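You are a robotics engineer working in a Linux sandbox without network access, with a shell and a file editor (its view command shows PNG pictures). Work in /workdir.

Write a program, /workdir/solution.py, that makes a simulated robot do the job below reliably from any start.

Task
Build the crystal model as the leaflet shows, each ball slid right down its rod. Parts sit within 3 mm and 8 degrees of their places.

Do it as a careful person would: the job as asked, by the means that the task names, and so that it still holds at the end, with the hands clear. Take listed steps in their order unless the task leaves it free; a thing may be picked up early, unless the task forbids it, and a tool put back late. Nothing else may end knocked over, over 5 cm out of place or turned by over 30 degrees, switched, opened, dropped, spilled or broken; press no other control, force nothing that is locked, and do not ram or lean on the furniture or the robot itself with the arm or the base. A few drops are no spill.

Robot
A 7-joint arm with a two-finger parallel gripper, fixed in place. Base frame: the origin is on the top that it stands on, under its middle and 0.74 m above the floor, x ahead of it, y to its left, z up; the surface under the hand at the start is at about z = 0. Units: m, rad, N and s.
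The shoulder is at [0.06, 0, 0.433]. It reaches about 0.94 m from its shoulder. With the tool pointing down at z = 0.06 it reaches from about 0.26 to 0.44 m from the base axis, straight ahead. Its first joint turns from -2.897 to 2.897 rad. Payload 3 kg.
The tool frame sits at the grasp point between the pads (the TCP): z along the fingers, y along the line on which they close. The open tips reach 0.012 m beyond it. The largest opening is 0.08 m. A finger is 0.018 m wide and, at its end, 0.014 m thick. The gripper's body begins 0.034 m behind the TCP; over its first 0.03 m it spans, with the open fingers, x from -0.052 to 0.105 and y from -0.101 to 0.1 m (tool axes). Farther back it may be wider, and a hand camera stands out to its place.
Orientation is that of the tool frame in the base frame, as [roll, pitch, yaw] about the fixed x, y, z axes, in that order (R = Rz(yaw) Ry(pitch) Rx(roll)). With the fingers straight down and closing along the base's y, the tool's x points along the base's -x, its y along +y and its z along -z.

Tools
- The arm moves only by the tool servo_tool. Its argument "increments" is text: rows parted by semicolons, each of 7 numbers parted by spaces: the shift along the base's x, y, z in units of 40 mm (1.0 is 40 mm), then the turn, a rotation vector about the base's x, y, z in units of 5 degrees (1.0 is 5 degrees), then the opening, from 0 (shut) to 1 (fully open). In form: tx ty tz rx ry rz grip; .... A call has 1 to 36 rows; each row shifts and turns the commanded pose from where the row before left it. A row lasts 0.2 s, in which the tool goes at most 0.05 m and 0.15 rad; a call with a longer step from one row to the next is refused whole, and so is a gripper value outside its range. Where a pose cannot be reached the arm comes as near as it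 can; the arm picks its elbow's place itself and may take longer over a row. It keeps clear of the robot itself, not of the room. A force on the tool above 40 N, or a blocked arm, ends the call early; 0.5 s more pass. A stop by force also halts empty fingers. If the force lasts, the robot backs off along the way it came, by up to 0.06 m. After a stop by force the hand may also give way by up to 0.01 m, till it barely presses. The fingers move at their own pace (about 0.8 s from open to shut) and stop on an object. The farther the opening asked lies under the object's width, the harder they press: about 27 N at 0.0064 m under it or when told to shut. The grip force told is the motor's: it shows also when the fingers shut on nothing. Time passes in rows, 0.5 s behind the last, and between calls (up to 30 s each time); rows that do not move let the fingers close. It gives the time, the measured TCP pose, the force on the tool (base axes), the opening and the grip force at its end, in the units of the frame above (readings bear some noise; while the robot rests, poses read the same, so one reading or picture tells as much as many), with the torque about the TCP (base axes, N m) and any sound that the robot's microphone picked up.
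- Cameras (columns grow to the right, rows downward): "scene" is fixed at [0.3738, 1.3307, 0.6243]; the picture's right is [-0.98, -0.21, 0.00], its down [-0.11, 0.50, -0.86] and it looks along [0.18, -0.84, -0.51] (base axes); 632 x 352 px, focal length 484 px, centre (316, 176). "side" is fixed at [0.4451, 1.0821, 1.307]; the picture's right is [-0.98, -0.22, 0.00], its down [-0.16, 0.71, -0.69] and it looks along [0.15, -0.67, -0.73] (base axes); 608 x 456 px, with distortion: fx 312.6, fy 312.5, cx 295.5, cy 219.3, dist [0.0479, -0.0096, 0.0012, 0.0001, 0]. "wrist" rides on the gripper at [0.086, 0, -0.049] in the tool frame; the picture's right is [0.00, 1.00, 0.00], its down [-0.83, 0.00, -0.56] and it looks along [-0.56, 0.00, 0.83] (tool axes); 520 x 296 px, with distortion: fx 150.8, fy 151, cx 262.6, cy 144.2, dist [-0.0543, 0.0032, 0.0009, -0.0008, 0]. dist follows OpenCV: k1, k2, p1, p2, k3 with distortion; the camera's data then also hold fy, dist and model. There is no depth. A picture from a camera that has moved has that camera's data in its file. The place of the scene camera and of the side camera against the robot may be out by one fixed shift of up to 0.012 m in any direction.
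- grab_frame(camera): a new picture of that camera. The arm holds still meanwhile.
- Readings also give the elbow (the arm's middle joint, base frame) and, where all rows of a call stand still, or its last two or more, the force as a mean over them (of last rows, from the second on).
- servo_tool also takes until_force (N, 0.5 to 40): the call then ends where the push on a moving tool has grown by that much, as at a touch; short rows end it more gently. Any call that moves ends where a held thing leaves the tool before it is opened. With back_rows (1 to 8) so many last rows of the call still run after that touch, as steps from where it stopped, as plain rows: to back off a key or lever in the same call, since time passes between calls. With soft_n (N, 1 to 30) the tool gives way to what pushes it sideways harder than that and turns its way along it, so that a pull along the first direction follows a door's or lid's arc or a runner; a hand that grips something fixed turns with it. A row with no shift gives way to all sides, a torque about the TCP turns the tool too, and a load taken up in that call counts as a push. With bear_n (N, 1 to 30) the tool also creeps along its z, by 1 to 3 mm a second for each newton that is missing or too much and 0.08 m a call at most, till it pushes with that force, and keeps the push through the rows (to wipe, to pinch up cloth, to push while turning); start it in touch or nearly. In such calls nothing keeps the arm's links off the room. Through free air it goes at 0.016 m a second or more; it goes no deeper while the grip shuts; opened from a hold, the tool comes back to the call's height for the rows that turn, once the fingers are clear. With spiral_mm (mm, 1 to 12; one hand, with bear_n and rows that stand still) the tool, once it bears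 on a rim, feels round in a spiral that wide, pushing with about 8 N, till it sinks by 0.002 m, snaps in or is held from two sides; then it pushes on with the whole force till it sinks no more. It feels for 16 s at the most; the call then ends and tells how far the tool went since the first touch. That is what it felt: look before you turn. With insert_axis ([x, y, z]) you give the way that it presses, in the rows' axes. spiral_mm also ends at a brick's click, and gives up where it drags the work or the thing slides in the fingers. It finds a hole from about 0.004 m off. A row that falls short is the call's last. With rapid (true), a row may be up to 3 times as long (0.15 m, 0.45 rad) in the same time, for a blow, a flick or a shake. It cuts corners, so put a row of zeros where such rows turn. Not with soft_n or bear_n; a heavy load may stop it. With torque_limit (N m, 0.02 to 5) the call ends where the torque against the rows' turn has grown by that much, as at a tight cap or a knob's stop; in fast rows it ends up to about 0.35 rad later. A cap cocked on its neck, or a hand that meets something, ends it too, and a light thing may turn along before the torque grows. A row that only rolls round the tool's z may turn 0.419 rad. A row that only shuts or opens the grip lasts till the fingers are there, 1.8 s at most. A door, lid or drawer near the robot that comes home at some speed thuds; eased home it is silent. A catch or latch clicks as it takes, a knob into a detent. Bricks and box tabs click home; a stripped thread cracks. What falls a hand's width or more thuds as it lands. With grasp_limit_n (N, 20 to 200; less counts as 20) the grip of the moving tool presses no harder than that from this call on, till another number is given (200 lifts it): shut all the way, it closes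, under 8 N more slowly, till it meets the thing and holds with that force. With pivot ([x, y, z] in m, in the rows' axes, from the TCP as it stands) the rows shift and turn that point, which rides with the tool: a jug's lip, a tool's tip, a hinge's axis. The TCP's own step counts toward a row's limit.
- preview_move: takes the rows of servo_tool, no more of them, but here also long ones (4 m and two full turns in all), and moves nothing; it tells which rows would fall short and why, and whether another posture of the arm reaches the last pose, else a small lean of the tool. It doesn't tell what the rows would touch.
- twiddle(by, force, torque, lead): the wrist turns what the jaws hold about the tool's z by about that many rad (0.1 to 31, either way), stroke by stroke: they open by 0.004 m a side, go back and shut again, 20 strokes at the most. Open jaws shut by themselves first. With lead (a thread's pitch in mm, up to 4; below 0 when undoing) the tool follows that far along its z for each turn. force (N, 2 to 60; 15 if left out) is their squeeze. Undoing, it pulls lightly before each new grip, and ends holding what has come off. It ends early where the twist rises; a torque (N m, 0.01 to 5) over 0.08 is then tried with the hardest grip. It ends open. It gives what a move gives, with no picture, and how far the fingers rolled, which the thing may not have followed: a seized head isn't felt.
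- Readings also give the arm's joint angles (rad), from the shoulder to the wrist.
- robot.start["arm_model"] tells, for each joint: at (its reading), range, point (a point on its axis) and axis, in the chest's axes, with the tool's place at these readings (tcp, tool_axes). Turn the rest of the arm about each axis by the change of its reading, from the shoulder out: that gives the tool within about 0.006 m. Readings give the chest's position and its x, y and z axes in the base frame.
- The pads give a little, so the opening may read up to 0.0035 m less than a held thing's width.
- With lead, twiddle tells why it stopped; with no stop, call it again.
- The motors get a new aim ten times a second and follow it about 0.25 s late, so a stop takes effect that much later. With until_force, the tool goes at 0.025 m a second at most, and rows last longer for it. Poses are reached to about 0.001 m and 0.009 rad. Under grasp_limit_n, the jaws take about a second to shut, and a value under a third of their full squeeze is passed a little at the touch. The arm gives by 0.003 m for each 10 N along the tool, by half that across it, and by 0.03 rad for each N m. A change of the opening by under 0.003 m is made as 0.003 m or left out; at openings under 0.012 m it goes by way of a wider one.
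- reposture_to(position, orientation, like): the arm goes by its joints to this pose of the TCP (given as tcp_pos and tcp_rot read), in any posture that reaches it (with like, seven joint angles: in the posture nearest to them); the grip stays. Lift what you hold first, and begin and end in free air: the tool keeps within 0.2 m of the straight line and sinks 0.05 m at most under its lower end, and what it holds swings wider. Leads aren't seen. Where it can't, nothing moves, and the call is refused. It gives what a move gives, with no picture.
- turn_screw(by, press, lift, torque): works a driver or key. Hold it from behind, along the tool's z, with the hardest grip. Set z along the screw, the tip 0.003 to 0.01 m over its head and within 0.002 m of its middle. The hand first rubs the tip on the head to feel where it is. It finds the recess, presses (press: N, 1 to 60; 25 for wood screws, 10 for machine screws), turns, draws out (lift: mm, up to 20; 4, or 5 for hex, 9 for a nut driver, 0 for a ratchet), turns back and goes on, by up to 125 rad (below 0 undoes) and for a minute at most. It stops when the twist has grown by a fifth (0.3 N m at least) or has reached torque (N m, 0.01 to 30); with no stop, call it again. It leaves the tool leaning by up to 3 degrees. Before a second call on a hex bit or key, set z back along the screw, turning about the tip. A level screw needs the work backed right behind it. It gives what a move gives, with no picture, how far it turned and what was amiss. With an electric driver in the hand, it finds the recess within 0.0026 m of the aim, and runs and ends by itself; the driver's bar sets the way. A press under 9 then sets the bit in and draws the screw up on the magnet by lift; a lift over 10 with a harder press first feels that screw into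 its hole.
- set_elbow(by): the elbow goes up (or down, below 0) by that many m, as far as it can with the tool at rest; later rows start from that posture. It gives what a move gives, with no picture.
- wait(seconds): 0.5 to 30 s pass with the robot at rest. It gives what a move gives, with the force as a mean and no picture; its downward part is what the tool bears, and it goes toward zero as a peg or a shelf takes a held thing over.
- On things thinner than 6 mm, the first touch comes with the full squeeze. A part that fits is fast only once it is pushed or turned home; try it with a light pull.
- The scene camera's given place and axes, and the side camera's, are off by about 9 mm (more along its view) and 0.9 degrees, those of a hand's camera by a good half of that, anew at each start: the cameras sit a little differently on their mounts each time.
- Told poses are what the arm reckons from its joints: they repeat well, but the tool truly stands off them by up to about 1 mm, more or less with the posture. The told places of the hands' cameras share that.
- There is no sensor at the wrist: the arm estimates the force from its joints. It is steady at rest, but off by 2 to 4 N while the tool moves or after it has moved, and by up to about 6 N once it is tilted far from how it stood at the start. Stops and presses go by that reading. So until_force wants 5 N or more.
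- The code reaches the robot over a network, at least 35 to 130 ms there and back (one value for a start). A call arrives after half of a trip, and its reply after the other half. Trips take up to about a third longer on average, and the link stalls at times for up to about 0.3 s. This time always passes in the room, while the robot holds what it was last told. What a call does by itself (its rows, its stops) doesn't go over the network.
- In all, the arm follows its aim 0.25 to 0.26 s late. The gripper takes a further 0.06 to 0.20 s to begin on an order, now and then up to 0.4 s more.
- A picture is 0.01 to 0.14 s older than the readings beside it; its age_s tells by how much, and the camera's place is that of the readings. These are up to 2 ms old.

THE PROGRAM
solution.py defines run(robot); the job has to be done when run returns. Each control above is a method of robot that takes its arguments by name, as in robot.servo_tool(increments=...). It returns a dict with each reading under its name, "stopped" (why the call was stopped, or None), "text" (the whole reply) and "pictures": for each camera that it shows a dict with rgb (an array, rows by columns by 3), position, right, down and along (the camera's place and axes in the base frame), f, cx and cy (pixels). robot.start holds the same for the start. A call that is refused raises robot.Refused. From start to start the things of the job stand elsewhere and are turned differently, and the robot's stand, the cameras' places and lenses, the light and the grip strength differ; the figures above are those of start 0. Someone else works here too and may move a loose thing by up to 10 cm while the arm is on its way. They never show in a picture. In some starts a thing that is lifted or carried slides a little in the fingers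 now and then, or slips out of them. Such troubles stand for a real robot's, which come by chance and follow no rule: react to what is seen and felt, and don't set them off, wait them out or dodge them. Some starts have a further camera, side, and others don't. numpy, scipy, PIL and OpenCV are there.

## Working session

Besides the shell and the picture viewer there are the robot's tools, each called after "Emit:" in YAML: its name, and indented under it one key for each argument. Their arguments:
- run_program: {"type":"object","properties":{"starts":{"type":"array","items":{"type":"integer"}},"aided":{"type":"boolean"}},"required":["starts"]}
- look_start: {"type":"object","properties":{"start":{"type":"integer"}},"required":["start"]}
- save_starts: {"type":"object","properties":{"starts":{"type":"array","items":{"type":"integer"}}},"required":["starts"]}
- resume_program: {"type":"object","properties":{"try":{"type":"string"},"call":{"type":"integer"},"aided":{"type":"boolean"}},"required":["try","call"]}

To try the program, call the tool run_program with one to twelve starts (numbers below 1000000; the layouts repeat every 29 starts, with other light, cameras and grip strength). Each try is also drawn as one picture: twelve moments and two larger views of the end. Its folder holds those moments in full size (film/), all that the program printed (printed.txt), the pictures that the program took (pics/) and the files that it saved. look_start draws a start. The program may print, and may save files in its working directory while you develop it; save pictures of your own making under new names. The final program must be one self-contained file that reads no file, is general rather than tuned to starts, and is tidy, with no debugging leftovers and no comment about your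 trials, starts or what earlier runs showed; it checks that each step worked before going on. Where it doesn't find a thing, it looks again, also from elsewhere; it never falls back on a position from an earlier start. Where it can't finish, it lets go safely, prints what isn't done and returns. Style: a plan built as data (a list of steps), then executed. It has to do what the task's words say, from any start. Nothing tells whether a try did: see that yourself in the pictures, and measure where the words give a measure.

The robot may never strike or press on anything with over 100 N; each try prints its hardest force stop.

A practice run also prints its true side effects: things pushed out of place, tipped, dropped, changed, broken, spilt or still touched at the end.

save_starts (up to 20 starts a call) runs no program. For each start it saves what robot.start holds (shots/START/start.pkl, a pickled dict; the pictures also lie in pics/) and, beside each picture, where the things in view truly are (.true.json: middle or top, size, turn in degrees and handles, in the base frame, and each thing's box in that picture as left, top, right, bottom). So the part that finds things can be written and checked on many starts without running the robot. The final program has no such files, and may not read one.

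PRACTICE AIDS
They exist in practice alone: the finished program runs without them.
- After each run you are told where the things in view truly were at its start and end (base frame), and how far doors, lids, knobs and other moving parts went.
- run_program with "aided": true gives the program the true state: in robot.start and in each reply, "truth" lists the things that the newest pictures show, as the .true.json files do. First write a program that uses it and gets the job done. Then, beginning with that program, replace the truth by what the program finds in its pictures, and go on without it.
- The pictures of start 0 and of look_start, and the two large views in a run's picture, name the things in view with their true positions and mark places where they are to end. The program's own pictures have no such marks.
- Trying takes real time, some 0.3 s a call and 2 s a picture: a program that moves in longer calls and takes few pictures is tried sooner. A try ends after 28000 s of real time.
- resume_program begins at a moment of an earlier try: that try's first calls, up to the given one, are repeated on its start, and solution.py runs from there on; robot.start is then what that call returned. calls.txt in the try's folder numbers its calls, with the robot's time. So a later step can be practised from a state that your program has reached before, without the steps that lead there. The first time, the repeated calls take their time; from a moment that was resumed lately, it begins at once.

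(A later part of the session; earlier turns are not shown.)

Emit:
run_program:
  starts: [200,201,202,209,210,211,213,215,218,219,221,222]

```text
start 200: the program ran to its end; ended at 558 s after 373 calls; force stops 0; side effects: none; picture: runs/034_start200/film.png
truly, at the start (base frame, m): crystal model base middle [0.675, 0.112, 0.088], turned 100.0 degrees; long-stemmed green ball middle [0.709, -0.261, 0.063], turned 90.0 degrees; plain green ball middle [0.775, -0.261, 0.025], turned 90.0 degrees; long-stemmed green ball middle [0.709, -0.203, 0.063], turned 90.0 degrees; plain green ball middle [0.775, -0.203, 0.025], turned 90.0 degrees; long-stemmed green ball middle [0.709, -0.145, 0.063], turned 90.0 degrees; plain green ball middle [0.775, -0.145, 0.025], turned 90.0 degrees; long-stemmed green ball middle [0.709, -0.087, 0.063], turned 90.0 degrees; plain green ball middle [0.775, -0.087, 0.025], turned 90.0 degrees; red ball middle [0.71, 0.263, 0.021], turned 90.0 degrees; red ball middle [0.71, 0.379, 0.021], turned 90.0 degrees; red ball middle [0.612, 0.401, 0.013], turned -22.0 degrees; red ball middle [0.776, 0.263, 0.021], turned 90.0 degrees; red ball middle [0.776, 0.321, 0.021], turned 90.0 degrees; red ball middle [0.776, 0.379, 0.021], turned 90.0 degrees; two-stemmed blue ball middle [0.71, 0.321, 0.05], turned 90.0 degrees
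truly, at the end (base frame, m): crystal model base middle [0.675, 0.112, 0.088], turned 100.0 degrees; long-stemmed green ball middle [0.63, 0.049, 0.076], turned 116.0 degrees; plain green ball middle [0.612, 0.157, 0.148], turned 138.0 degrees; long-stemmed green ball middle [0.739, 0.067, 0.076], turned 34.0 degrees; plain green ball middle [0.63, 0.049, 0.148], turned 106.0 degrees; long-stemmed green ball middle [0.611, 0.157, 0.076], turned 160.0 degrees; plain green ball middle [0.739, 0.067, 0.148], turned 156.0 degrees; long-stemmed green ball middle [0.719, 0.176, 0.076], turned 105.0 degrees; plain green ball middle [0.72, 0.175, 0.148], turned -118.0 degrees; red ball middle [0.729, 0.122, 0.093], turned 126.0 degrees; red ball middle [0.621, 0.103, 0.093], turned 50.0 degrees; red ball middle [0.666, 0.166, 0.093], turned 97.0 degrees; red ball middle [0.674, 0.112, 0.038], turned 84.0 degrees; red ball middle [0.675, 0.112, 0.147], turned 76.0 degrees; red ball middle [0.685, 0.058, 0.093], turned -60.0 degrees; two-stemmed blue ball middle [0.675, 0.112, 0.093], turned 80.0 degrees
The model is built.

start 201: the program ran to its end; ended at 568 s after 377 calls; force stops 0; side effects: none; picture: runs/034_start201/film.png
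truly, at the start (base frame, m): crystal model base middle [0.49, 0.477, 0.088], turned 140.0 degrees; long-stemmed green ball middle [0.743, 0.244, 0.063], turned -77.0 degrees; plain green ball middle [0.769, 0.295, 0.025], turned 135.0 degrees; long-stemmed green ball middle [0.682, 0.29, 0.063], turned 135.0 degrees; plain green ball middle [0.729, 0.336, 0.025], turned 135.0 degrees; long-stemmed green ball middle [0.641, 0.331, 0.063], turned 135.0 degrees; plain green ball middle [0.688, 0.377, 0.025], turned 135.0 degrees; long-stemmed green ball middle [0.6, 0.372, 0.063], turned 135.0 degrees; plain green ball middle [0.647, 0.419, 0.025], turned 135.0 degrees; red ball middle [0.393, 0.62, 0.021], turned 140.0 degrees; red ball middle [0.305, 0.711, 0.021], turned 37.0 degrees; red ball middle [0.185, 0.698, 0.013], turned 27.0 degrees; red ball middle [0.436, 0.671, 0.021], turned 140.0 degrees; red ball middle [0.391, 0.708, 0.021], turned 140.0 degrees; red ball middle [0.347, 0.745, 0.021], turned 140.0 degrees; two-stemmed blue ball middle [0.349, 0.658, 0.05], turned 140.0 degrees
truly, at the end (base frame, m): crystal model base middle [0.49, 0.477, 0.088], turned 140.0 degrees; long-stemmed green ball middle [0.497, 0.399, 0.076], turned -58.0 degrees; plain green ball middle [0.412, 0.471, 0.148], turned 136.0 degrees; long-stemmed green ball middle [0.567, 0.483, 0.076], turned -164.0 degrees; plain green ball middle [0.497, 0.399, 0.148], turned 142.0 degrees; long-stemmed green ball middle [0.484, 0.554, 0.076], turned -78.0 degrees; plain green ball middle [0.567, 0.483, 0.148], turned -165.0 degrees; long-stemmed green ball middle [0.413, 0.47, 0.076], turned -11.0 degrees; plain green ball middle [0.483, 0.555, 0.148], turned -79.0 degrees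; red ball middle [0.448, 0.512, 0.093], turned 158.0 degrees; red ball middle [0.455, 0.435, 0.093], turned -13.0 degrees; red ball middle [0.525, 0.519, 0.093], turned -14.0 degrees; red ball middle [0.49, 0.476, 0.038], turned 145.0 degrees; red ball middle [0.489, 0.476, 0.147], turned 127.0 degrees; red ball middle [0.532, 0.442, 0.093], turned -4.0 degrees; two-stemmed blue ball middle [0.49, 0.477, 0.093], turned 114.0 degrees
The model is built.

start 202: the program ran to its end; ended at 559 s after 376 calls; force stops 0; side effects: none; picture: runs/034_start202/film.png
truly, at the start (base frame, m): crystal model base middle [0.692, 0.123, 0.088], turned 84.0 degrees; long-stemmed green ball middle [0.682, -0.266, 0.063], turned 88.0 degrees; plain green ball middle [0.748, -0.269, 0.025], turned 88.0 degrees; long-stemmed green ball middle [0.684, -0.208, 0.063], turned 88.0 degrees; plain green ball middle [0.75, -0.211, 0.025], turned 88.0 degrees; long-stemmed green ball middle [0.687, -0.15, 0.063], turned 88.0 degrees; plain green ball middle [0.753, -0.153, 0.025], turned 88.0 degrees; long-stemmed green ball middle [0.689, -0.092, 0.063], turned 88.0 degrees; plain green ball middle [0.755, -0.095, 0.025], turned 88.0 degrees; red ball middle [0.71, 0.263, 0.021], turned 90.0 degrees; red ball middle [0.71, 0.379, 0.021], turned 90.0 degrees; red ball middle [0.583, 0.412, 0.013], turned 163.0 degrees; red ball middle [0.776, 0.263, 0.021], turned 90.0 degrees; red ball middle [0.776, 0.321, 0.021], turned 90.0 degrees; red ball middle [0.767, 0.396, 0.021], turned -73.0 degrees; two-stemmed blue ball middle [0.71, 0.321, 0.05], turned 90.0 degrees
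truly, at the end (base frame, m): crystal model base middle [0.692, 0.123, 0.088], turned 84.0 degrees; long-stemmed green ball middle [0.74, 0.062, 0.076], turned 136.0 degrees; plain green ball middle [0.741, 0.063, 0.148], turned 140.0 degrees; long-stemmed green ball middle [0.63, 0.074, 0.076], turned 103.0 degrees; plain green ball middle [0.631, 0.074, 0.148], turned 106.0 degrees; long-stemmed green ball middle [0.752, 0.172, 0.076], turned 178.0 degrees; plain green ball middle [0.752, 0.172, 0.148], turned -150.0 degrees; long-stemmed green ball middle [0.643, 0.184, 0.076], turned -63.0 degrees; plain green ball middle [0.642, 0.184, 0.148], turned -46.0 degrees; red ball middle [0.697, 0.177, 0.093], turned 61.0 degrees; red ball middle [0.637, 0.129, 0.093], turned 35.0 degrees; red ball middle [0.746, 0.118, 0.093], turned 140.0 degrees; red ball middle [0.691, 0.123, 0.038], turned 100.0 degrees; red ball middle [0.692, 0.123, 0.147], turned 80.0 degrees; red ball middle [0.686, 0.068, 0.093], turned 30.0 degrees; two-stemmed blue ball middle [0.692, 0.123, 0.093], turned 76.0 degrees
The model is built.

start 209: the program ran to its end; ended at 510 s after 334 calls; force stops 0; side effects: none; picture: runs/034_start209/film.png
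truly, at the start (base frame, m): crystal model base middle [0.673, 0.001, 0.088], turned -91.0 degrees; long-stemmed green ball middle [0.707, -0.35, 0.063], turned 92.0 degrees; plain green ball middle [0.775, -0.371, 0.025], turned -100.0 degrees; long-stemmed green ball middle [0.706, -0.292, 0.063], turned 92.0 degrees; plain green ball middle [0.771, -0.29, 0.025], turned 92.0 degrees; long-stemmed green ball middle [0.704, -0.234, 0.063], turned 92.0 degrees; plain green ball middle [0.77, -0.232, 0.025], turned 92.0 degrees; long-stemmed green ball middle [0.712, -0.151, 0.063], turned 157.0 degrees; plain green ball middle [0.768, -0.174, 0.025], turned 92.0 degrees; red ball middle [0.708, 0.16, 0.021], turned 95.0 degrees; red ball middle [0.699, 0.275, 0.021], turned 95.0 degrees; red ball middle [0.597, 0.326, 0.013], turned 57.0 degrees; red ball middle [0.774, 0.165, 0.021], turned 95.0 degrees; red ball middle [0.769, 0.223, 0.021], turned 95.0 degrees; red ball middle [0.764, 0.281, 0.021], turned 95.0 degrees; two-stemmed blue ball middle [0.703, 0.218, 0.05], turned 95.0 degrees
truly, at the end (base frame, m): crystal model base middle [0.673, 0.001, 0.088], turned -91.0 degrees; long-stemmed green ball middle [0.616, -0.052, 0.076], turned 106.0 degrees; plain green ball middle [0.73, 0.054, 0.148], turned -171.0 degrees; long-stemmed green ball middle [0.73, 0.055, 0.076], turned -120.0 degrees; plain green ball middle [0.62, 0.057, 0.148], turned 118.0 degrees; long-stemmed green ball middle [0.62, 0.057, 0.076], turned 106.0 degrees; plain green ball middle [0.726, -0.056, 0.148], turned 150.0 degrees; long-stemmed green ball middle [0.727, -0.056, 0.076], turned 166.0 degrees; plain green ball middle [0.617, -0.053, 0.148], turned 91.0 degrees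; red ball middle [0.728, -0.001, 0.093], turned 138.0 degrees; red ball middle [0.675, 0.057, 0.093], turned 45.0 degrees; red ball middle [0.672, -0.054, 0.093], turned 57.0 degrees; red ball middle [0.619, 0.002, 0.093], turned 40.0 degrees; red ball middle [0.673, 0.001, 0.147], turned 74.0 degrees; red ball middle [0.674, 0.001, 0.038], turned 80.0 degrees; two-stemmed blue ball middle [0.673, 0.001, 0.093], turned 72.0 degrees
The model is built.

start 210: the program ran to its end; ended at 514 s after 335 calls; force stops 0; side effects: none; picture: runs/034_start210/film.png
truly, at the start (base frame, m): crystal model base middle [0.454, 0.457, 0.088], turned 150.0 degrees; long-stemmed green ball middle [0.732, 0.252, 0.063], turned 138.0 degrees; plain green ball middle [0.776, 0.301, 0.025], turned 138.0 degrees; long-stemmed green ball middle [0.688, 0.29, 0.063], turned 138.0 degrees; plain green ball middle [0.732, 0.34, 0.025], turned 138.0 degrees; long-stemmed green ball middle [0.645, 0.329, 0.063], turned 138.0 degrees; plain green ball middle [0.689, 0.378, 0.025], turned 138.0 degrees; long-stemmed green ball middle [0.602, 0.368, 0.063], turned 138.0 degrees; plain green ball middle [0.646, 0.417, 0.025], turned 138.0 degrees; red ball middle [0.387, 0.617, 0.021], turned 135.0 degrees; red ball middle [0.304, 0.699, 0.021], turned 135.0 degrees; red ball middle [0.201, 0.627, 0.013], turned 57.0 degrees; red ball middle [0.433, 0.664, 0.021], turned 135.0 degrees; red ball middle [0.392, 0.705, 0.021], turned 135.0 degrees; red ball middle [0.351, 0.746, 0.021], turned 135.0 degrees; two-stemmed blue ball middle [0.346, 0.658, 0.05], turned 135.0 degrees
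truly, at the end (base frame, m): crystal model base middle [0.454, 0.457, 0.088], turned 150.0 degrees; long-stemmed green ball middle [0.474, 0.383, 0.076], turned 158.0 degrees; plain green ball middle [0.435, 0.533, 0.148], turned 90.0 degrees; long-stemmed green ball middle [0.529, 0.478, 0.076], turned -147.0 degrees; plain green ball middle [0.379, 0.437, 0.148], turned 130.0 degrees; long-stemmed green ball middle [0.435, 0.532, 0.076], turned -64.0 degrees; plain green ball middle [0.474, 0.383, 0.148], turned 142.0 degrees; long-stemmed green ball middle [0.379, 0.438, 0.076], turned 164.0 degrees; plain green ball middle [0.529, 0.477, 0.148], turned -153.0 degrees; red ball middle [0.482, 0.505, 0.093], turned 78.0 degrees; red ball middle [0.501, 0.429, 0.093], turned -11.0 degrees; red ball middle [0.426, 0.41, 0.093], turned 42.0 degrees; red ball middle [0.454, 0.458, 0.038], turned 133.0 degrees; red ball middle [0.407, 0.485, 0.093], turned 149.0 degrees; red ball middle [0.454, 0.457, 0.147], turned 97.0 degrees; two-stemmed blue ball middle [0.455, 0.458, 0.093], turned 121.0 degrees
The model is built.

start 211: the program ran to its end; ended at 639 s after 421 calls; force stops 0; side effects: none; picture: runs/034_start211/film.png
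truly, at the start (base frame, m): crystal model base middle [0.636, 0.098, 0.088], turned -19.0 degrees; long-stemmed green ball middle [0.711, -0.249, 0.063], turned 87.0 degrees; plain green ball middle [0.777, -0.252, 0.025], turned 87.0 degrees; long-stemmed green ball middle [0.714, -0.191, 0.063], turned 87.0 degrees; plain green ball middle [0.78, -0.194, 0.025], turned 87.0 degrees; long-stemmed green ball middle [0.717, -0.133, 0.063], turned 87.0 degrees; plain green ball middle [0.783, -0.136, 0.025], turned 87.0 degrees; long-stemmed green ball middle [0.72, -0.075, 0.063], turned 87.0 degrees; plain green ball middle [0.786, -0.078, 0.025], turned 87.0 degrees; red ball middle [0.719, 0.279, 0.021], turned 6.0 degrees; red ball middle [0.693, 0.381, 0.021], turned -70.0 degrees; red ball middle [0.713, 0.494, 0.013], turned -75.0 degrees; red ball middle [0.776, 0.263, 0.021], turned 90.0 degrees; red ball middle [0.776, 0.321, 0.021], turned 90.0 degrees; red ball middle [0.776, 0.379, 0.021], turned 90.0 degrees; two-stemmed blue ball middle [0.71, 0.321, 0.05], turned 90.0 degrees
truly, at the end (base frame, m): crystal model base middle [0.636, 0.098, 0.088], turned -20.0 degrees; long-stemmed green ball middle [0.67, 0.027, 0.076], turned 125.0 degrees; plain green ball middle [0.602, 0.168, 0.148], turned 128.0 degrees; long-stemmed green ball middle [0.566, 0.065, 0.076], turned 99.0 degrees; plain green ball middle [0.67, 0.027, 0.148], turned 125.0 degrees; long-stemmed green ball middle [0.707, 0.132, 0.076], turned 56.0 degrees; plain green ball middle [0.567, 0.064, 0.148], turned 104.0 degrees; long-stemmed green ball middle [0.603, 0.169, 0.076], turned 107.0 degrees; plain green ball middle [0.707, 0.132, 0.148], turned -151.0 degrees; red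 ball middle [0.689, 0.079, 0.093], turned -4.0 degrees; red ball middle [0.655, 0.15, 0.093], turned -132.0 degrees; red ball middle [0.584, 0.116, 0.093], turned 105.0 degrees; red ball middle [0.636, 0.098, 0.038], turned 79.0 degrees; red ball middle [0.637, 0.098, 0.147], turned 31.0 degrees; red ball middle [0.618, 0.047, 0.093], turned -98.0 degrees; two-stemmed blue ball middle [0.636, 0.099, 0.093], turned 69.0 degrees
The model is built.

start 213: the program ran to its end; ended at 560 s after 374 calls; force stops 0; side effects: none; picture: runs/034_start213/film.png
truly, at the start (base frame, m): crystal model base middle [0.673, 0.059, 0.088], turned -163.0 degrees; long-stemmed green ball middle [0.716, -0.298, 0.063], turned 91.0 degrees; plain green ball middle [0.782, -0.296, 0.025], turned 91.0 degrees; long-stemmed green ball middle [0.715, -0.24, 0.063], turned 91.0 degrees; plain green ball middle [0.781, -0.238, 0.025], turned 91.0 degrees; long-stemmed green ball middle [0.714, -0.182, 0.063], turned 91.0 degrees; plain green ball middle [0.78, -0.18, 0.025], turned 91.0 degrees; long-stemmed green ball middle [0.713, -0.124, 0.063], turned 91.0 degrees; plain green ball middle [0.779, -0.122, 0.025], turned 91.0 degrees; red ball middle [0.71, 0.213, 0.021], turned 90.0 degrees; red ball middle [0.602, 0.359, 0.013], turned -165.0 degrees; red ball middle [0.636, 0.434, 0.013], turned 59.0 degrees; red ball middle [0.776, 0.213, 0.021], turned 90.0 degrees; red ball middle [0.776, 0.271, 0.021], turned 90.0 degrees; red ball middle [0.757, 0.339, 0.021], turned -49.0 degrees; two-stemmed blue ball middle [0.71, 0.271, 0.05], turned 90.0 degrees
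truly, at the end (base frame, m): crystal model base middle [0.673, 0.059, 0.088], turned -163.0 degrees; long-stemmed green ball middle [0.637, -0.01, 0.076], turned 110.0 degrees; plain green ball middle [0.603, 0.095, 0.148], turned 93.0 degrees; long-stemmed green ball middle [0.741, 0.024, 0.076], turned 160.0 degrees; plain green ball middle [0.741, 0.023, 0.148], turned 170.0 degrees; long-stemmed green ball middle [0.604, 0.096, 0.076], turned 108.0 degrees; plain green ball middle [0.637, -0.01, 0.148], turned 97.0 degrees; long-stemmed green ball middle [0.708, 0.129, 0.076], turned 110.0 degrees; plain green ball middle [0.709, 0.128, 0.148], turned -107.0 degrees; red ball middle [0.725, 0.075, 0.093], turned 130.0 degrees; red ball middle [0.689, 0.007, 0.093], turned -133.0 degrees; red ball middle [0.62, 0.042, 0.093], turned -35.0 degrees; red ball middle [0.656, 0.112, 0.093], turned 65.0 degrees; red ball middle [0.673, 0.059, 0.038], turned 75.0 degrees; red ball middle [0.672, 0.059, 0.147], turned -63.0 degrees; two-stemmed blue ball middle [0.672, 0.059, 0.093], turned 100.0 degrees
The model is built.

start 215: the program ran to its end; ended at 749 s after 485 calls; force stops 0; side effects: none; picture: runs/034_start215/film.png
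truly, at the start (base frame, m): crystal model base middle [0.701, 0.055, 0.088], turned 6.0 degrees; long-stemmed green ball middle [0.697, -0.305, 0.063], turned 88.0 degrees; plain green ball middle [0.763, -0.308, 0.025], turned 88.0 degrees; long-stemmed green ball middle [0.699, -0.247, 0.063], turned 88.0 degrees; plain green ball middle [0.765, -0.25, 0.025], turned 88.0 degrees; long-stemmed green ball middle [0.702, -0.189, 0.063], turned 88.0 degrees; plain green ball middle [0.768, -0.192, 0.025], turned 88.0 degrees; long-stemmed green ball middle [0.704, -0.131, 0.063], turned 88.0 degrees; plain green ball middle [0.77, -0.134, 0.025], turned 88.0 degrees; red ball middle [0.687, 0.221, 0.021], turned 117.0 degrees; red ball middle [0.71, 0.329, 0.021], turned 90.0 degrees; red ball middle [0.743, 0.45, 0.013], turned -83.0 degrees; red ball middle [0.776, 0.213, 0.021], turned 90.0 degrees; red ball middle [0.776, 0.271, 0.021], turned 90.0 degrees; red ball middle [0.776, 0.329, 0.021], turned 90.0 degrees; two-stemmed blue ball middle [0.71, 0.271, 0.05], turned 90.0 degrees
truly, at the end (base frame, m): crystal model base middle [0.701, 0.055, 0.088], turned 6.0 degrees; long-stemmed green ball middle [0.653, -0.006, 0.076], turned 111.0 degrees; plain green ball middle [0.64, 0.103, 0.148], turned 133.0 degrees; long-stemmed green ball middle [0.761, 0.006, 0.076], turned 148.0 degrees; plain green ball middle [0.761, 0.006, 0.148], turned 150.0 degrees; long-stemmed green ball middle [0.749, 0.115, 0.076], turned -121.0 degrees; plain green ball middle [0.652, -0.006, 0.148], turned 101.0 degrees; long-stemmed green ball middle [0.64, 0.103, 0.076], turned 98.0 degrees; plain green ball middle [0.749, 0.115, 0.148], turned -119.0 degrees; red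 ball middle [0.706, 0.0, 0.093], turned 144.0 degrees; red ball middle [0.646, 0.048, 0.093], turned 56.0 degrees; red ball middle [0.695, 0.109, 0.093], turned -11.0 degrees; red ball middle [0.755, 0.061, 0.093], turned 140.0 degrees; red ball middle [0.701, 0.055, 0.038], turned 76.0 degrees; red ball middle [0.701, 0.055, 0.147], turned 64.0 degrees; two-stemmed blue ball middle [0.701, 0.055, 0.093], turned 112.0 degrees
Trouble: the red ball has slipped out.
The model is built.

start 218: the program ran to its end; ended at 541 s after 360 calls; force stops 0; side effects: none; picture: runs/034_start218/film.png
truly, at the start (base frame, m): crystal model base middle [0.52, 0.391, 0.088], turned -135.0 degrees; long-stemmed green ball middle [0.821, 0.183, 0.063], turned 133.0 degrees; plain green ball middle [0.869, 0.229, 0.025], turned 133.0 degrees; long-stemmed green ball middle [0.781, 0.226, 0.063], turned 133.0 degrees; plain green ball middle [0.829, 0.271, 0.025], turned 134.0 degrees; long-stemmed green ball middle [0.741, 0.268, 0.063], turned 133.0 degrees; plain green ball middle [0.789, 0.313, 0.025], turned 133.0 degrees; long-stemmed green ball middle [0.681, 0.316, 0.063], turned 120.0 degrees; plain green ball middle [0.699, 0.381, 0.017], turned 128.0 degrees; red ball middle [0.457, 0.547, 0.021], turned 135.0 degrees; red ball middle [0.375, 0.629, 0.021], turned 135.0 degrees; red ball middle [0.255, 0.578, 0.013], turned -16.0 degrees; red ball middle [0.504, 0.593, 0.021], turned 135.0 degrees; red ball middle [0.463, 0.634, 0.021], turned 135.0 degrees; red ball middle [0.422, 0.675, 0.021], turned 135.0 degrees; two-stemmed blue ball middle [0.416, 0.588, 0.05], turned 135.0 degrees
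truly, at the end (base frame, m): crystal model base middle [0.52, 0.391, 0.088], turned -135.0 degrees; long-stemmed green ball middle [0.52, 0.314, 0.076], turned 134.0 degrees; plain green ball middle [0.521, 0.468, 0.148], turned 56.0 degrees; long-stemmed green ball middle [0.598, 0.39, 0.076], turned 25.0 degrees; plain green ball middle [0.443, 0.392, 0.148], turned 116.0 degrees; long-stemmed green ball middle [0.443, 0.392, 0.076], turned 174.0 degrees; plain green ball middle [0.598, 0.391, 0.148], turned -140.0 degrees; long-stemmed green ball middle [0.521, 0.468, 0.076], turned 125.0 degrees; plain green ball middle [0.521, 0.313, 0.148], turned 112.0 degrees; red ball middle [0.482, 0.431, 0.093], turned 148.0 degrees; red ball middle [0.56, 0.43, 0.093], turned 56.0 degrees; red ball middle [0.56, 0.352, 0.093], turned -3.0 degrees; red ball middle [0.481, 0.352, 0.093], turned 132.0 degrees; red ball middle [0.521, 0.391, 0.038], turned 120.0 degrees; red ball middle [0.521, 0.391, 0.147], turned 123.0 degrees; two-stemmed blue ball middle [0.52, 0.391, 0.093], turned 125.0 degrees
The model is built.

start 219: the program ran to its end; ended at 591 s after 382 calls; force stops 0; side effects: none; picture: runs/034_start219/film.png
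truly, at the start (base frame, m): crystal model base middle [0.68, 0.168, 0.088], turned 84.0 degrees; long-stemmed green ball middle [0.709, -0.209, 0.063], turned 95.0 degrees; plain green ball middle [0.767, -0.228, 0.025], turned -93.0 degrees; long-stemmed green ball middle [0.704, -0.151, 0.063], turned 95.0 degrees; plain green ball middle [0.77, -0.146, 0.025], turned 95.0 degrees; long-stemmed green ball middle [0.699, -0.094, 0.063], turned 95.0 degrees; plain green ball middle [0.765, -0.088, 0.025], turned 95.0 degrees; long-stemmed green ball middle [0.694, -0.036, 0.063], turned 95.0 degrees; plain green ball middle [0.701, 0.029, 0.017], turned -23.0 degrees; red ball middle [0.71, 0.313, 0.021], turned 90.0 degrees; red ball middle [0.71, 0.429, 0.021], turned 90.0 degrees; red ball middle [0.643, 0.496, 0.013], turned -100.0 degrees; red ball middle [0.776, 0.313, 0.021], turned 90.0 degrees; red ball middle [0.776, 0.371, 0.021], turned 90.0 degrees; red ball middle [0.77, 0.454, 0.021], turned -45.0 degrees; two-stemmed blue ball middle [0.71, 0.371, 0.05], turned 90.0 degrees
truly, at the end (base frame, m): crystal model base middle [0.68, 0.168, 0.088], turned 84.0 degrees; long-stemmed green ball middle [0.728, 0.107, 0.076], turned 138.0 degrees; plain green ball middle [0.728, 0.107, 0.148], turned -36.0 degrees; long-stemmed green ball middle [0.619, 0.12, 0.076], turned 111.0 degrees; plain green ball middle [0.619, 0.12, 0.148], turned 112.0 degrees; long-stemmed green ball middle [0.74, 0.217, 0.076], turned -175.0 degrees; plain green ball middle [0.74, 0.216, 0.148], turned -149.0 degrees; long-stemmed green ball middle [0.63, 0.229, 0.076], turned -71.0 degrees; plain green ball middle [0.631, 0.229, 0.148], turned 162.0 degrees; red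 ball middle [0.674, 0.114, 0.093], turned 111.0 degrees; red ball middle [0.679, 0.168, 0.147], turned 65.0 degrees; red ball middle [0.686, 0.223, 0.093], turned -111.0 degrees; red ball middle [0.68, 0.168, 0.038], turned 93.0 degrees; red ball middle [0.625, 0.174, 0.093], turned 6.0 degrees; red ball middle [0.734, 0.162, 0.093], turned 81.0 degrees; two-stemmed blue ball middle [0.679, 0.168, 0.093], turned 68.0 degrees
Trouble: the red ball isn't where it was.
The model is built.

start 221: the program ran to its end; ended at 553 s after 376 calls; force stops 0; side effects: none; picture: runs/034_start221/film.png
truly, at the start (base frame, m): crystal model base middle [0.719, 0.056, 0.088], turned 68.0 degrees; long-stemmed green ball middle [0.716, -0.304, 0.063], turned 90.0 degrees; plain green ball middle [0.782, -0.304, 0.025], turned 90.0 degrees; long-stemmed green ball middle [0.716, -0.246, 0.063], turned 90.0 degrees; plain green ball middle [0.782, -0.246, 0.025], turned 90.0 degrees; long-stemmed green ball middle [0.717, -0.188, 0.063], turned 90.0 degrees; plain green ball middle [0.783, -0.188, 0.025], turned 90.0 degrees; long-stemmed green ball middle [0.717, -0.13, 0.063], turned 90.0 degrees; plain green ball middle [0.783, -0.13, 0.025], turned 90.0 degrees; red ball middle [0.71, 0.213, 0.021], turned 90.0 degrees; red ball middle [0.71, 0.329, 0.021], turned 90.0 degrees; red ball middle [0.59, 0.391, 0.013], turned -79.0 degrees; red ball middle [0.776, 0.213, 0.021], turned 90.0 degrees; red ball middle [0.776, 0.271, 0.021], turned 90.0 degrees; red ball middle [0.776, 0.329, 0.021], turned 90.0 degrees; two-stemmed blue ball middle [0.71, 0.271, 0.05], turned 90.0 degrees
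truly, at the end (base frame, m): crystal model base middle [0.719, 0.056, 0.088], turned 68.0 degrees; long-stemmed green ball middle [0.749, -0.016, 0.076], turned 124.0 degrees; plain green ball middle [0.689, 0.128, 0.148], turned 114.0 degrees; long-stemmed green ball middle [0.647, 0.026, 0.076], turned 107.0 degrees; plain green ball middle [0.791, 0.086, 0.148], turned 62.0 degrees; long-stemmed green ball middle [0.79, 0.086, 0.076], turned 114.0 degrees; plain green ball middle [0.749, -0.015, 0.148], turned 131.0 degrees; long-stemmed green ball middle [0.689, 0.128, 0.076], turned 134.0 degrees; plain green ball middle [0.647, 0.026, 0.148], turned 96.0 degrees; red ball middle [0.77, 0.035, 0.093], turned 108.0 degrees; red ball middle [0.74, 0.108, 0.093], turned 25.0 degrees; red ball middle [0.699, 0.006, 0.093], turned -130.0 degrees; red ball middle [0.668, 0.077, 0.093], turned 2.0 degrees; red ball middle [0.718, 0.056, 0.038], turned 76.0 degrees; red ball middle [0.719, 0.056, 0.147], turned 73.0 degrees; two-stemmed blue ball middle [0.719, 0.056, 0.093], turned 63.0 degrees
The model is built.

start 222: the program ran to its end; ended at 596 s after 378 calls; force stops 0; side effects: none; picture: runs/034_start222/film.png
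truly, at the start (base frame, m): crystal model base middle [0.514, 0.406, 0.088], turned -139.0 degrees; long-stemmed green ball middle [0.823, 0.165, 0.063], turned 129.0 degrees; plain green ball middle [0.875, 0.207, 0.025], turned 129.0 degrees; long-stemmed green ball middle [0.787, 0.21, 0.063], turned 129.0 degrees; plain green ball middle [0.839, 0.252, 0.025], turned 129.0 degrees; long-stemmed green ball middle [0.751, 0.256, 0.063], turned 129.0 degrees; plain green ball middle [0.802, 0.297, 0.025], turned 129.0 degrees; long-stemmed green ball middle [0.714, 0.301, 0.063], turned 129.0 degrees; plain green ball middle [0.766, 0.342, 0.025], turned 129.0 degrees; red ball middle [0.457, 0.547, 0.021], turned 135.0 degrees; red ball middle [0.375, 0.629, 0.021], turned 135.0 degrees; red ball middle [0.273, 0.617, 0.013], turned 34.0 degrees; red ball middle [0.504, 0.593, 0.021], turned 135.0 degrees; red ball middle [0.463, 0.634, 0.021], turned 135.0 degrees; red ball middle [0.422, 0.675, 0.021], turned 135.0 degrees; two-stemmed blue ball middle [0.416, 0.588, 0.05], turned 135.0 degrees
truly, at the end (base frame, m): crystal model base middle [0.514, 0.406, 0.088], turned -139.0 degrees; long-stemmed green ball middle [0.509, 0.329, 0.076], turned 131.0 degrees; plain green ball middle [0.591, 0.402, 0.148], turned -71.0 degrees; long-stemmed green ball middle [0.591, 0.402, 0.076], turned 15.0 degrees; plain green ball middle [0.519, 0.484, 0.148], turned 60.0 degrees; long-stemmed green ball middle [0.437, 0.412, 0.076], turned 163.0 degrees; plain green ball middle [0.437, 0.411, 0.148], turned 125.0 degrees; long-stemmed green ball middle [0.519, 0.484, 0.076], turned 140.0 degrees; plain green ball middle [0.509, 0.329, 0.148], turned 147.0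 degrees; red ball middle [0.55, 0.365, 0.093], turned -178.0 degrees; red ball middle [0.473, 0.37, 0.093], turned 138.0 degrees; red ball middle [0.555, 0.443, 0.093], turned 20.0 degrees; red ball middle [0.514, 0.407, 0.038], turned 127.0 degrees; red ball middle [0.478, 0.448, 0.093], turned 137.0 degrees; red ball middle [0.514, 0.406, 0.147], turned 129.0 degrees; two-stemmed blue ball middle [0.514, 0.406, 0.093], turned 121.0 degrees
The model is built.
```

```bash
cd /workdir
grep -H "LEANT\|SOUND\|REFUSED\|RETRY\|STOP\|TROUBLE\|DROP\|^slide\|   met\|route None" runs/034_*/notes.txt | sed 's/runs.034_//;s/.notes.txt//' | cut -c1-190; echo; grep -h "^pick" runs/034_*/notes.txt | awk '{for(i=1;i<=NF;i++) if($i=="room") print $(i+1)}' | sort -n | head -12 | tr '\n' ' '; echo; grep -h "^  rod" runs/034_*/notes.txt | awk '{print $3}' | sort -n | head -8 | tr '\n' ' '; echo; grep -h "^   base" runs/034_*/notes.txt | awk '{print $NF}' | sort -n | head -12 | tr '\n' ' '
```

```text
start202:    in [ 0.4736 -0.1426 -2.7687] [-0.3  0.9  0. ] STOP
start210:    in [ 0.5316  0.3062 -1.5843] [ 0.4 -2.6 -1.8] STOP
start211:    in [ 0.3771  0.1032 -1.6159] [-2.4  2.   0.1] STOP
start211:    in [ 0.3771  0.1032 -6.9159] [-3.7  1.4  0.5] STOP
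start213:    in [ 0.3898 -0.6602 -2.2546] [-0.6  0.8  0.3] STOP
start215:DROP red ball [0.658  0.2505 0.1152] r 0.648 base 0.200
start215:TROUBLE the red ball has slipped out None 0.040 254.000 # 50
start219:    in [ 0.5304  0.0078 -1.1001] [ 1.6 -0.7 -1.3] STOP
start219:    RETRY
start219:TROUBLE the red ball isn't where it was None 0.040 265.100 # 52
start221:    in [ 0.6295  0.0562 -2.8653] [0.3 0.6 0.3] STOP
start221:    in [  0.6295  -0.0438 -10.7653] [-1.   0.4 -0.3] STOP

-0.698 -0.514 -0.317 0.254 0.264 0.325 0.397 0.411 0.412 0.442 0.516 0.524 
0.507 0.525 0.605 0.701 0.714 0.715 0.728 0.734 
0.767 0.782 0.795 0.802 0.811 0.812 0.815 0.817 0.818 0.818 0.820 0.828 
```

View /workdir/runs/034_start222/film.png

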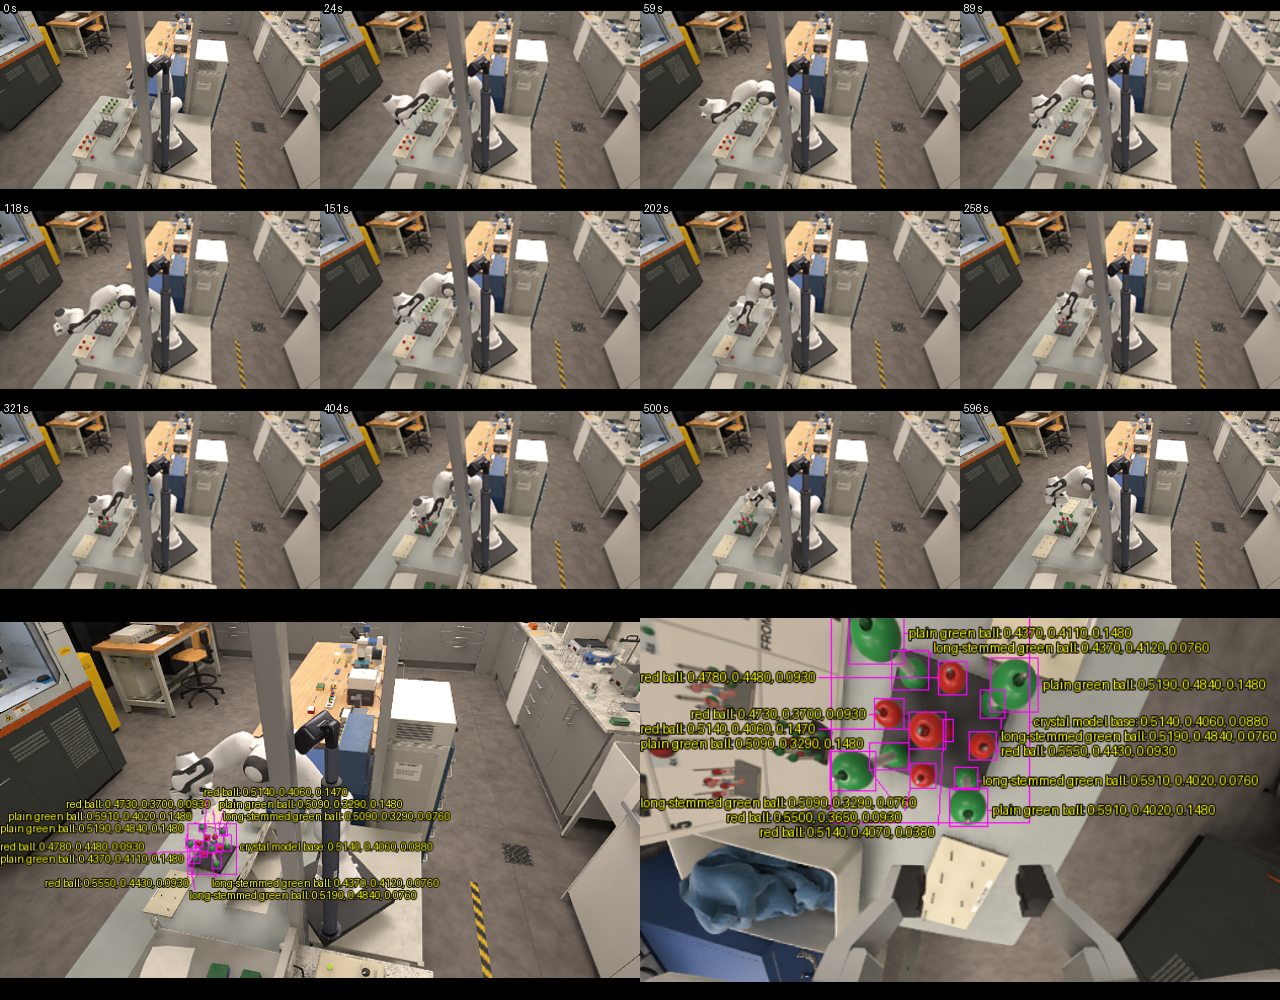

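```bash
cd /workdir && cat build.sh && ./build.sh final && wc -l solution.py && awk 'length>120' solution.py | head; grep -n "DBG\|note(" solution.py | head; python3 -m py_compile solution.py && echo ok; python3 -m pyflakes solution.py 2>&1 | head; grep -n "open(\|pickle\|truth\|import " solution.py
```

```text
#!/bin/bash
# ./build.sh [extra.py | final]
cd /workdir; cat src/*.py > sol.py
if [ "$1" = final ]; then grep -v '# DBG$' sol.py > solution.py; else cp sol.py solution.py; if [ -n "$1" ]; then cat $1 >> solution.py; fi; fi
1921 solution.py
ok
python3.13: No module named pyflakes
2:from collections import Counter
3:from contextlib import suppress
4:from dataclasses import dataclass, replace
5:from functools import cached_property
6:from itertools import product
8:import cv2
9:import numpy as np
10:from scipy import ndimage
11:from scipy.optimize import least_squares
12:from scipy.spatial.transform import Rotation, Slerp
```

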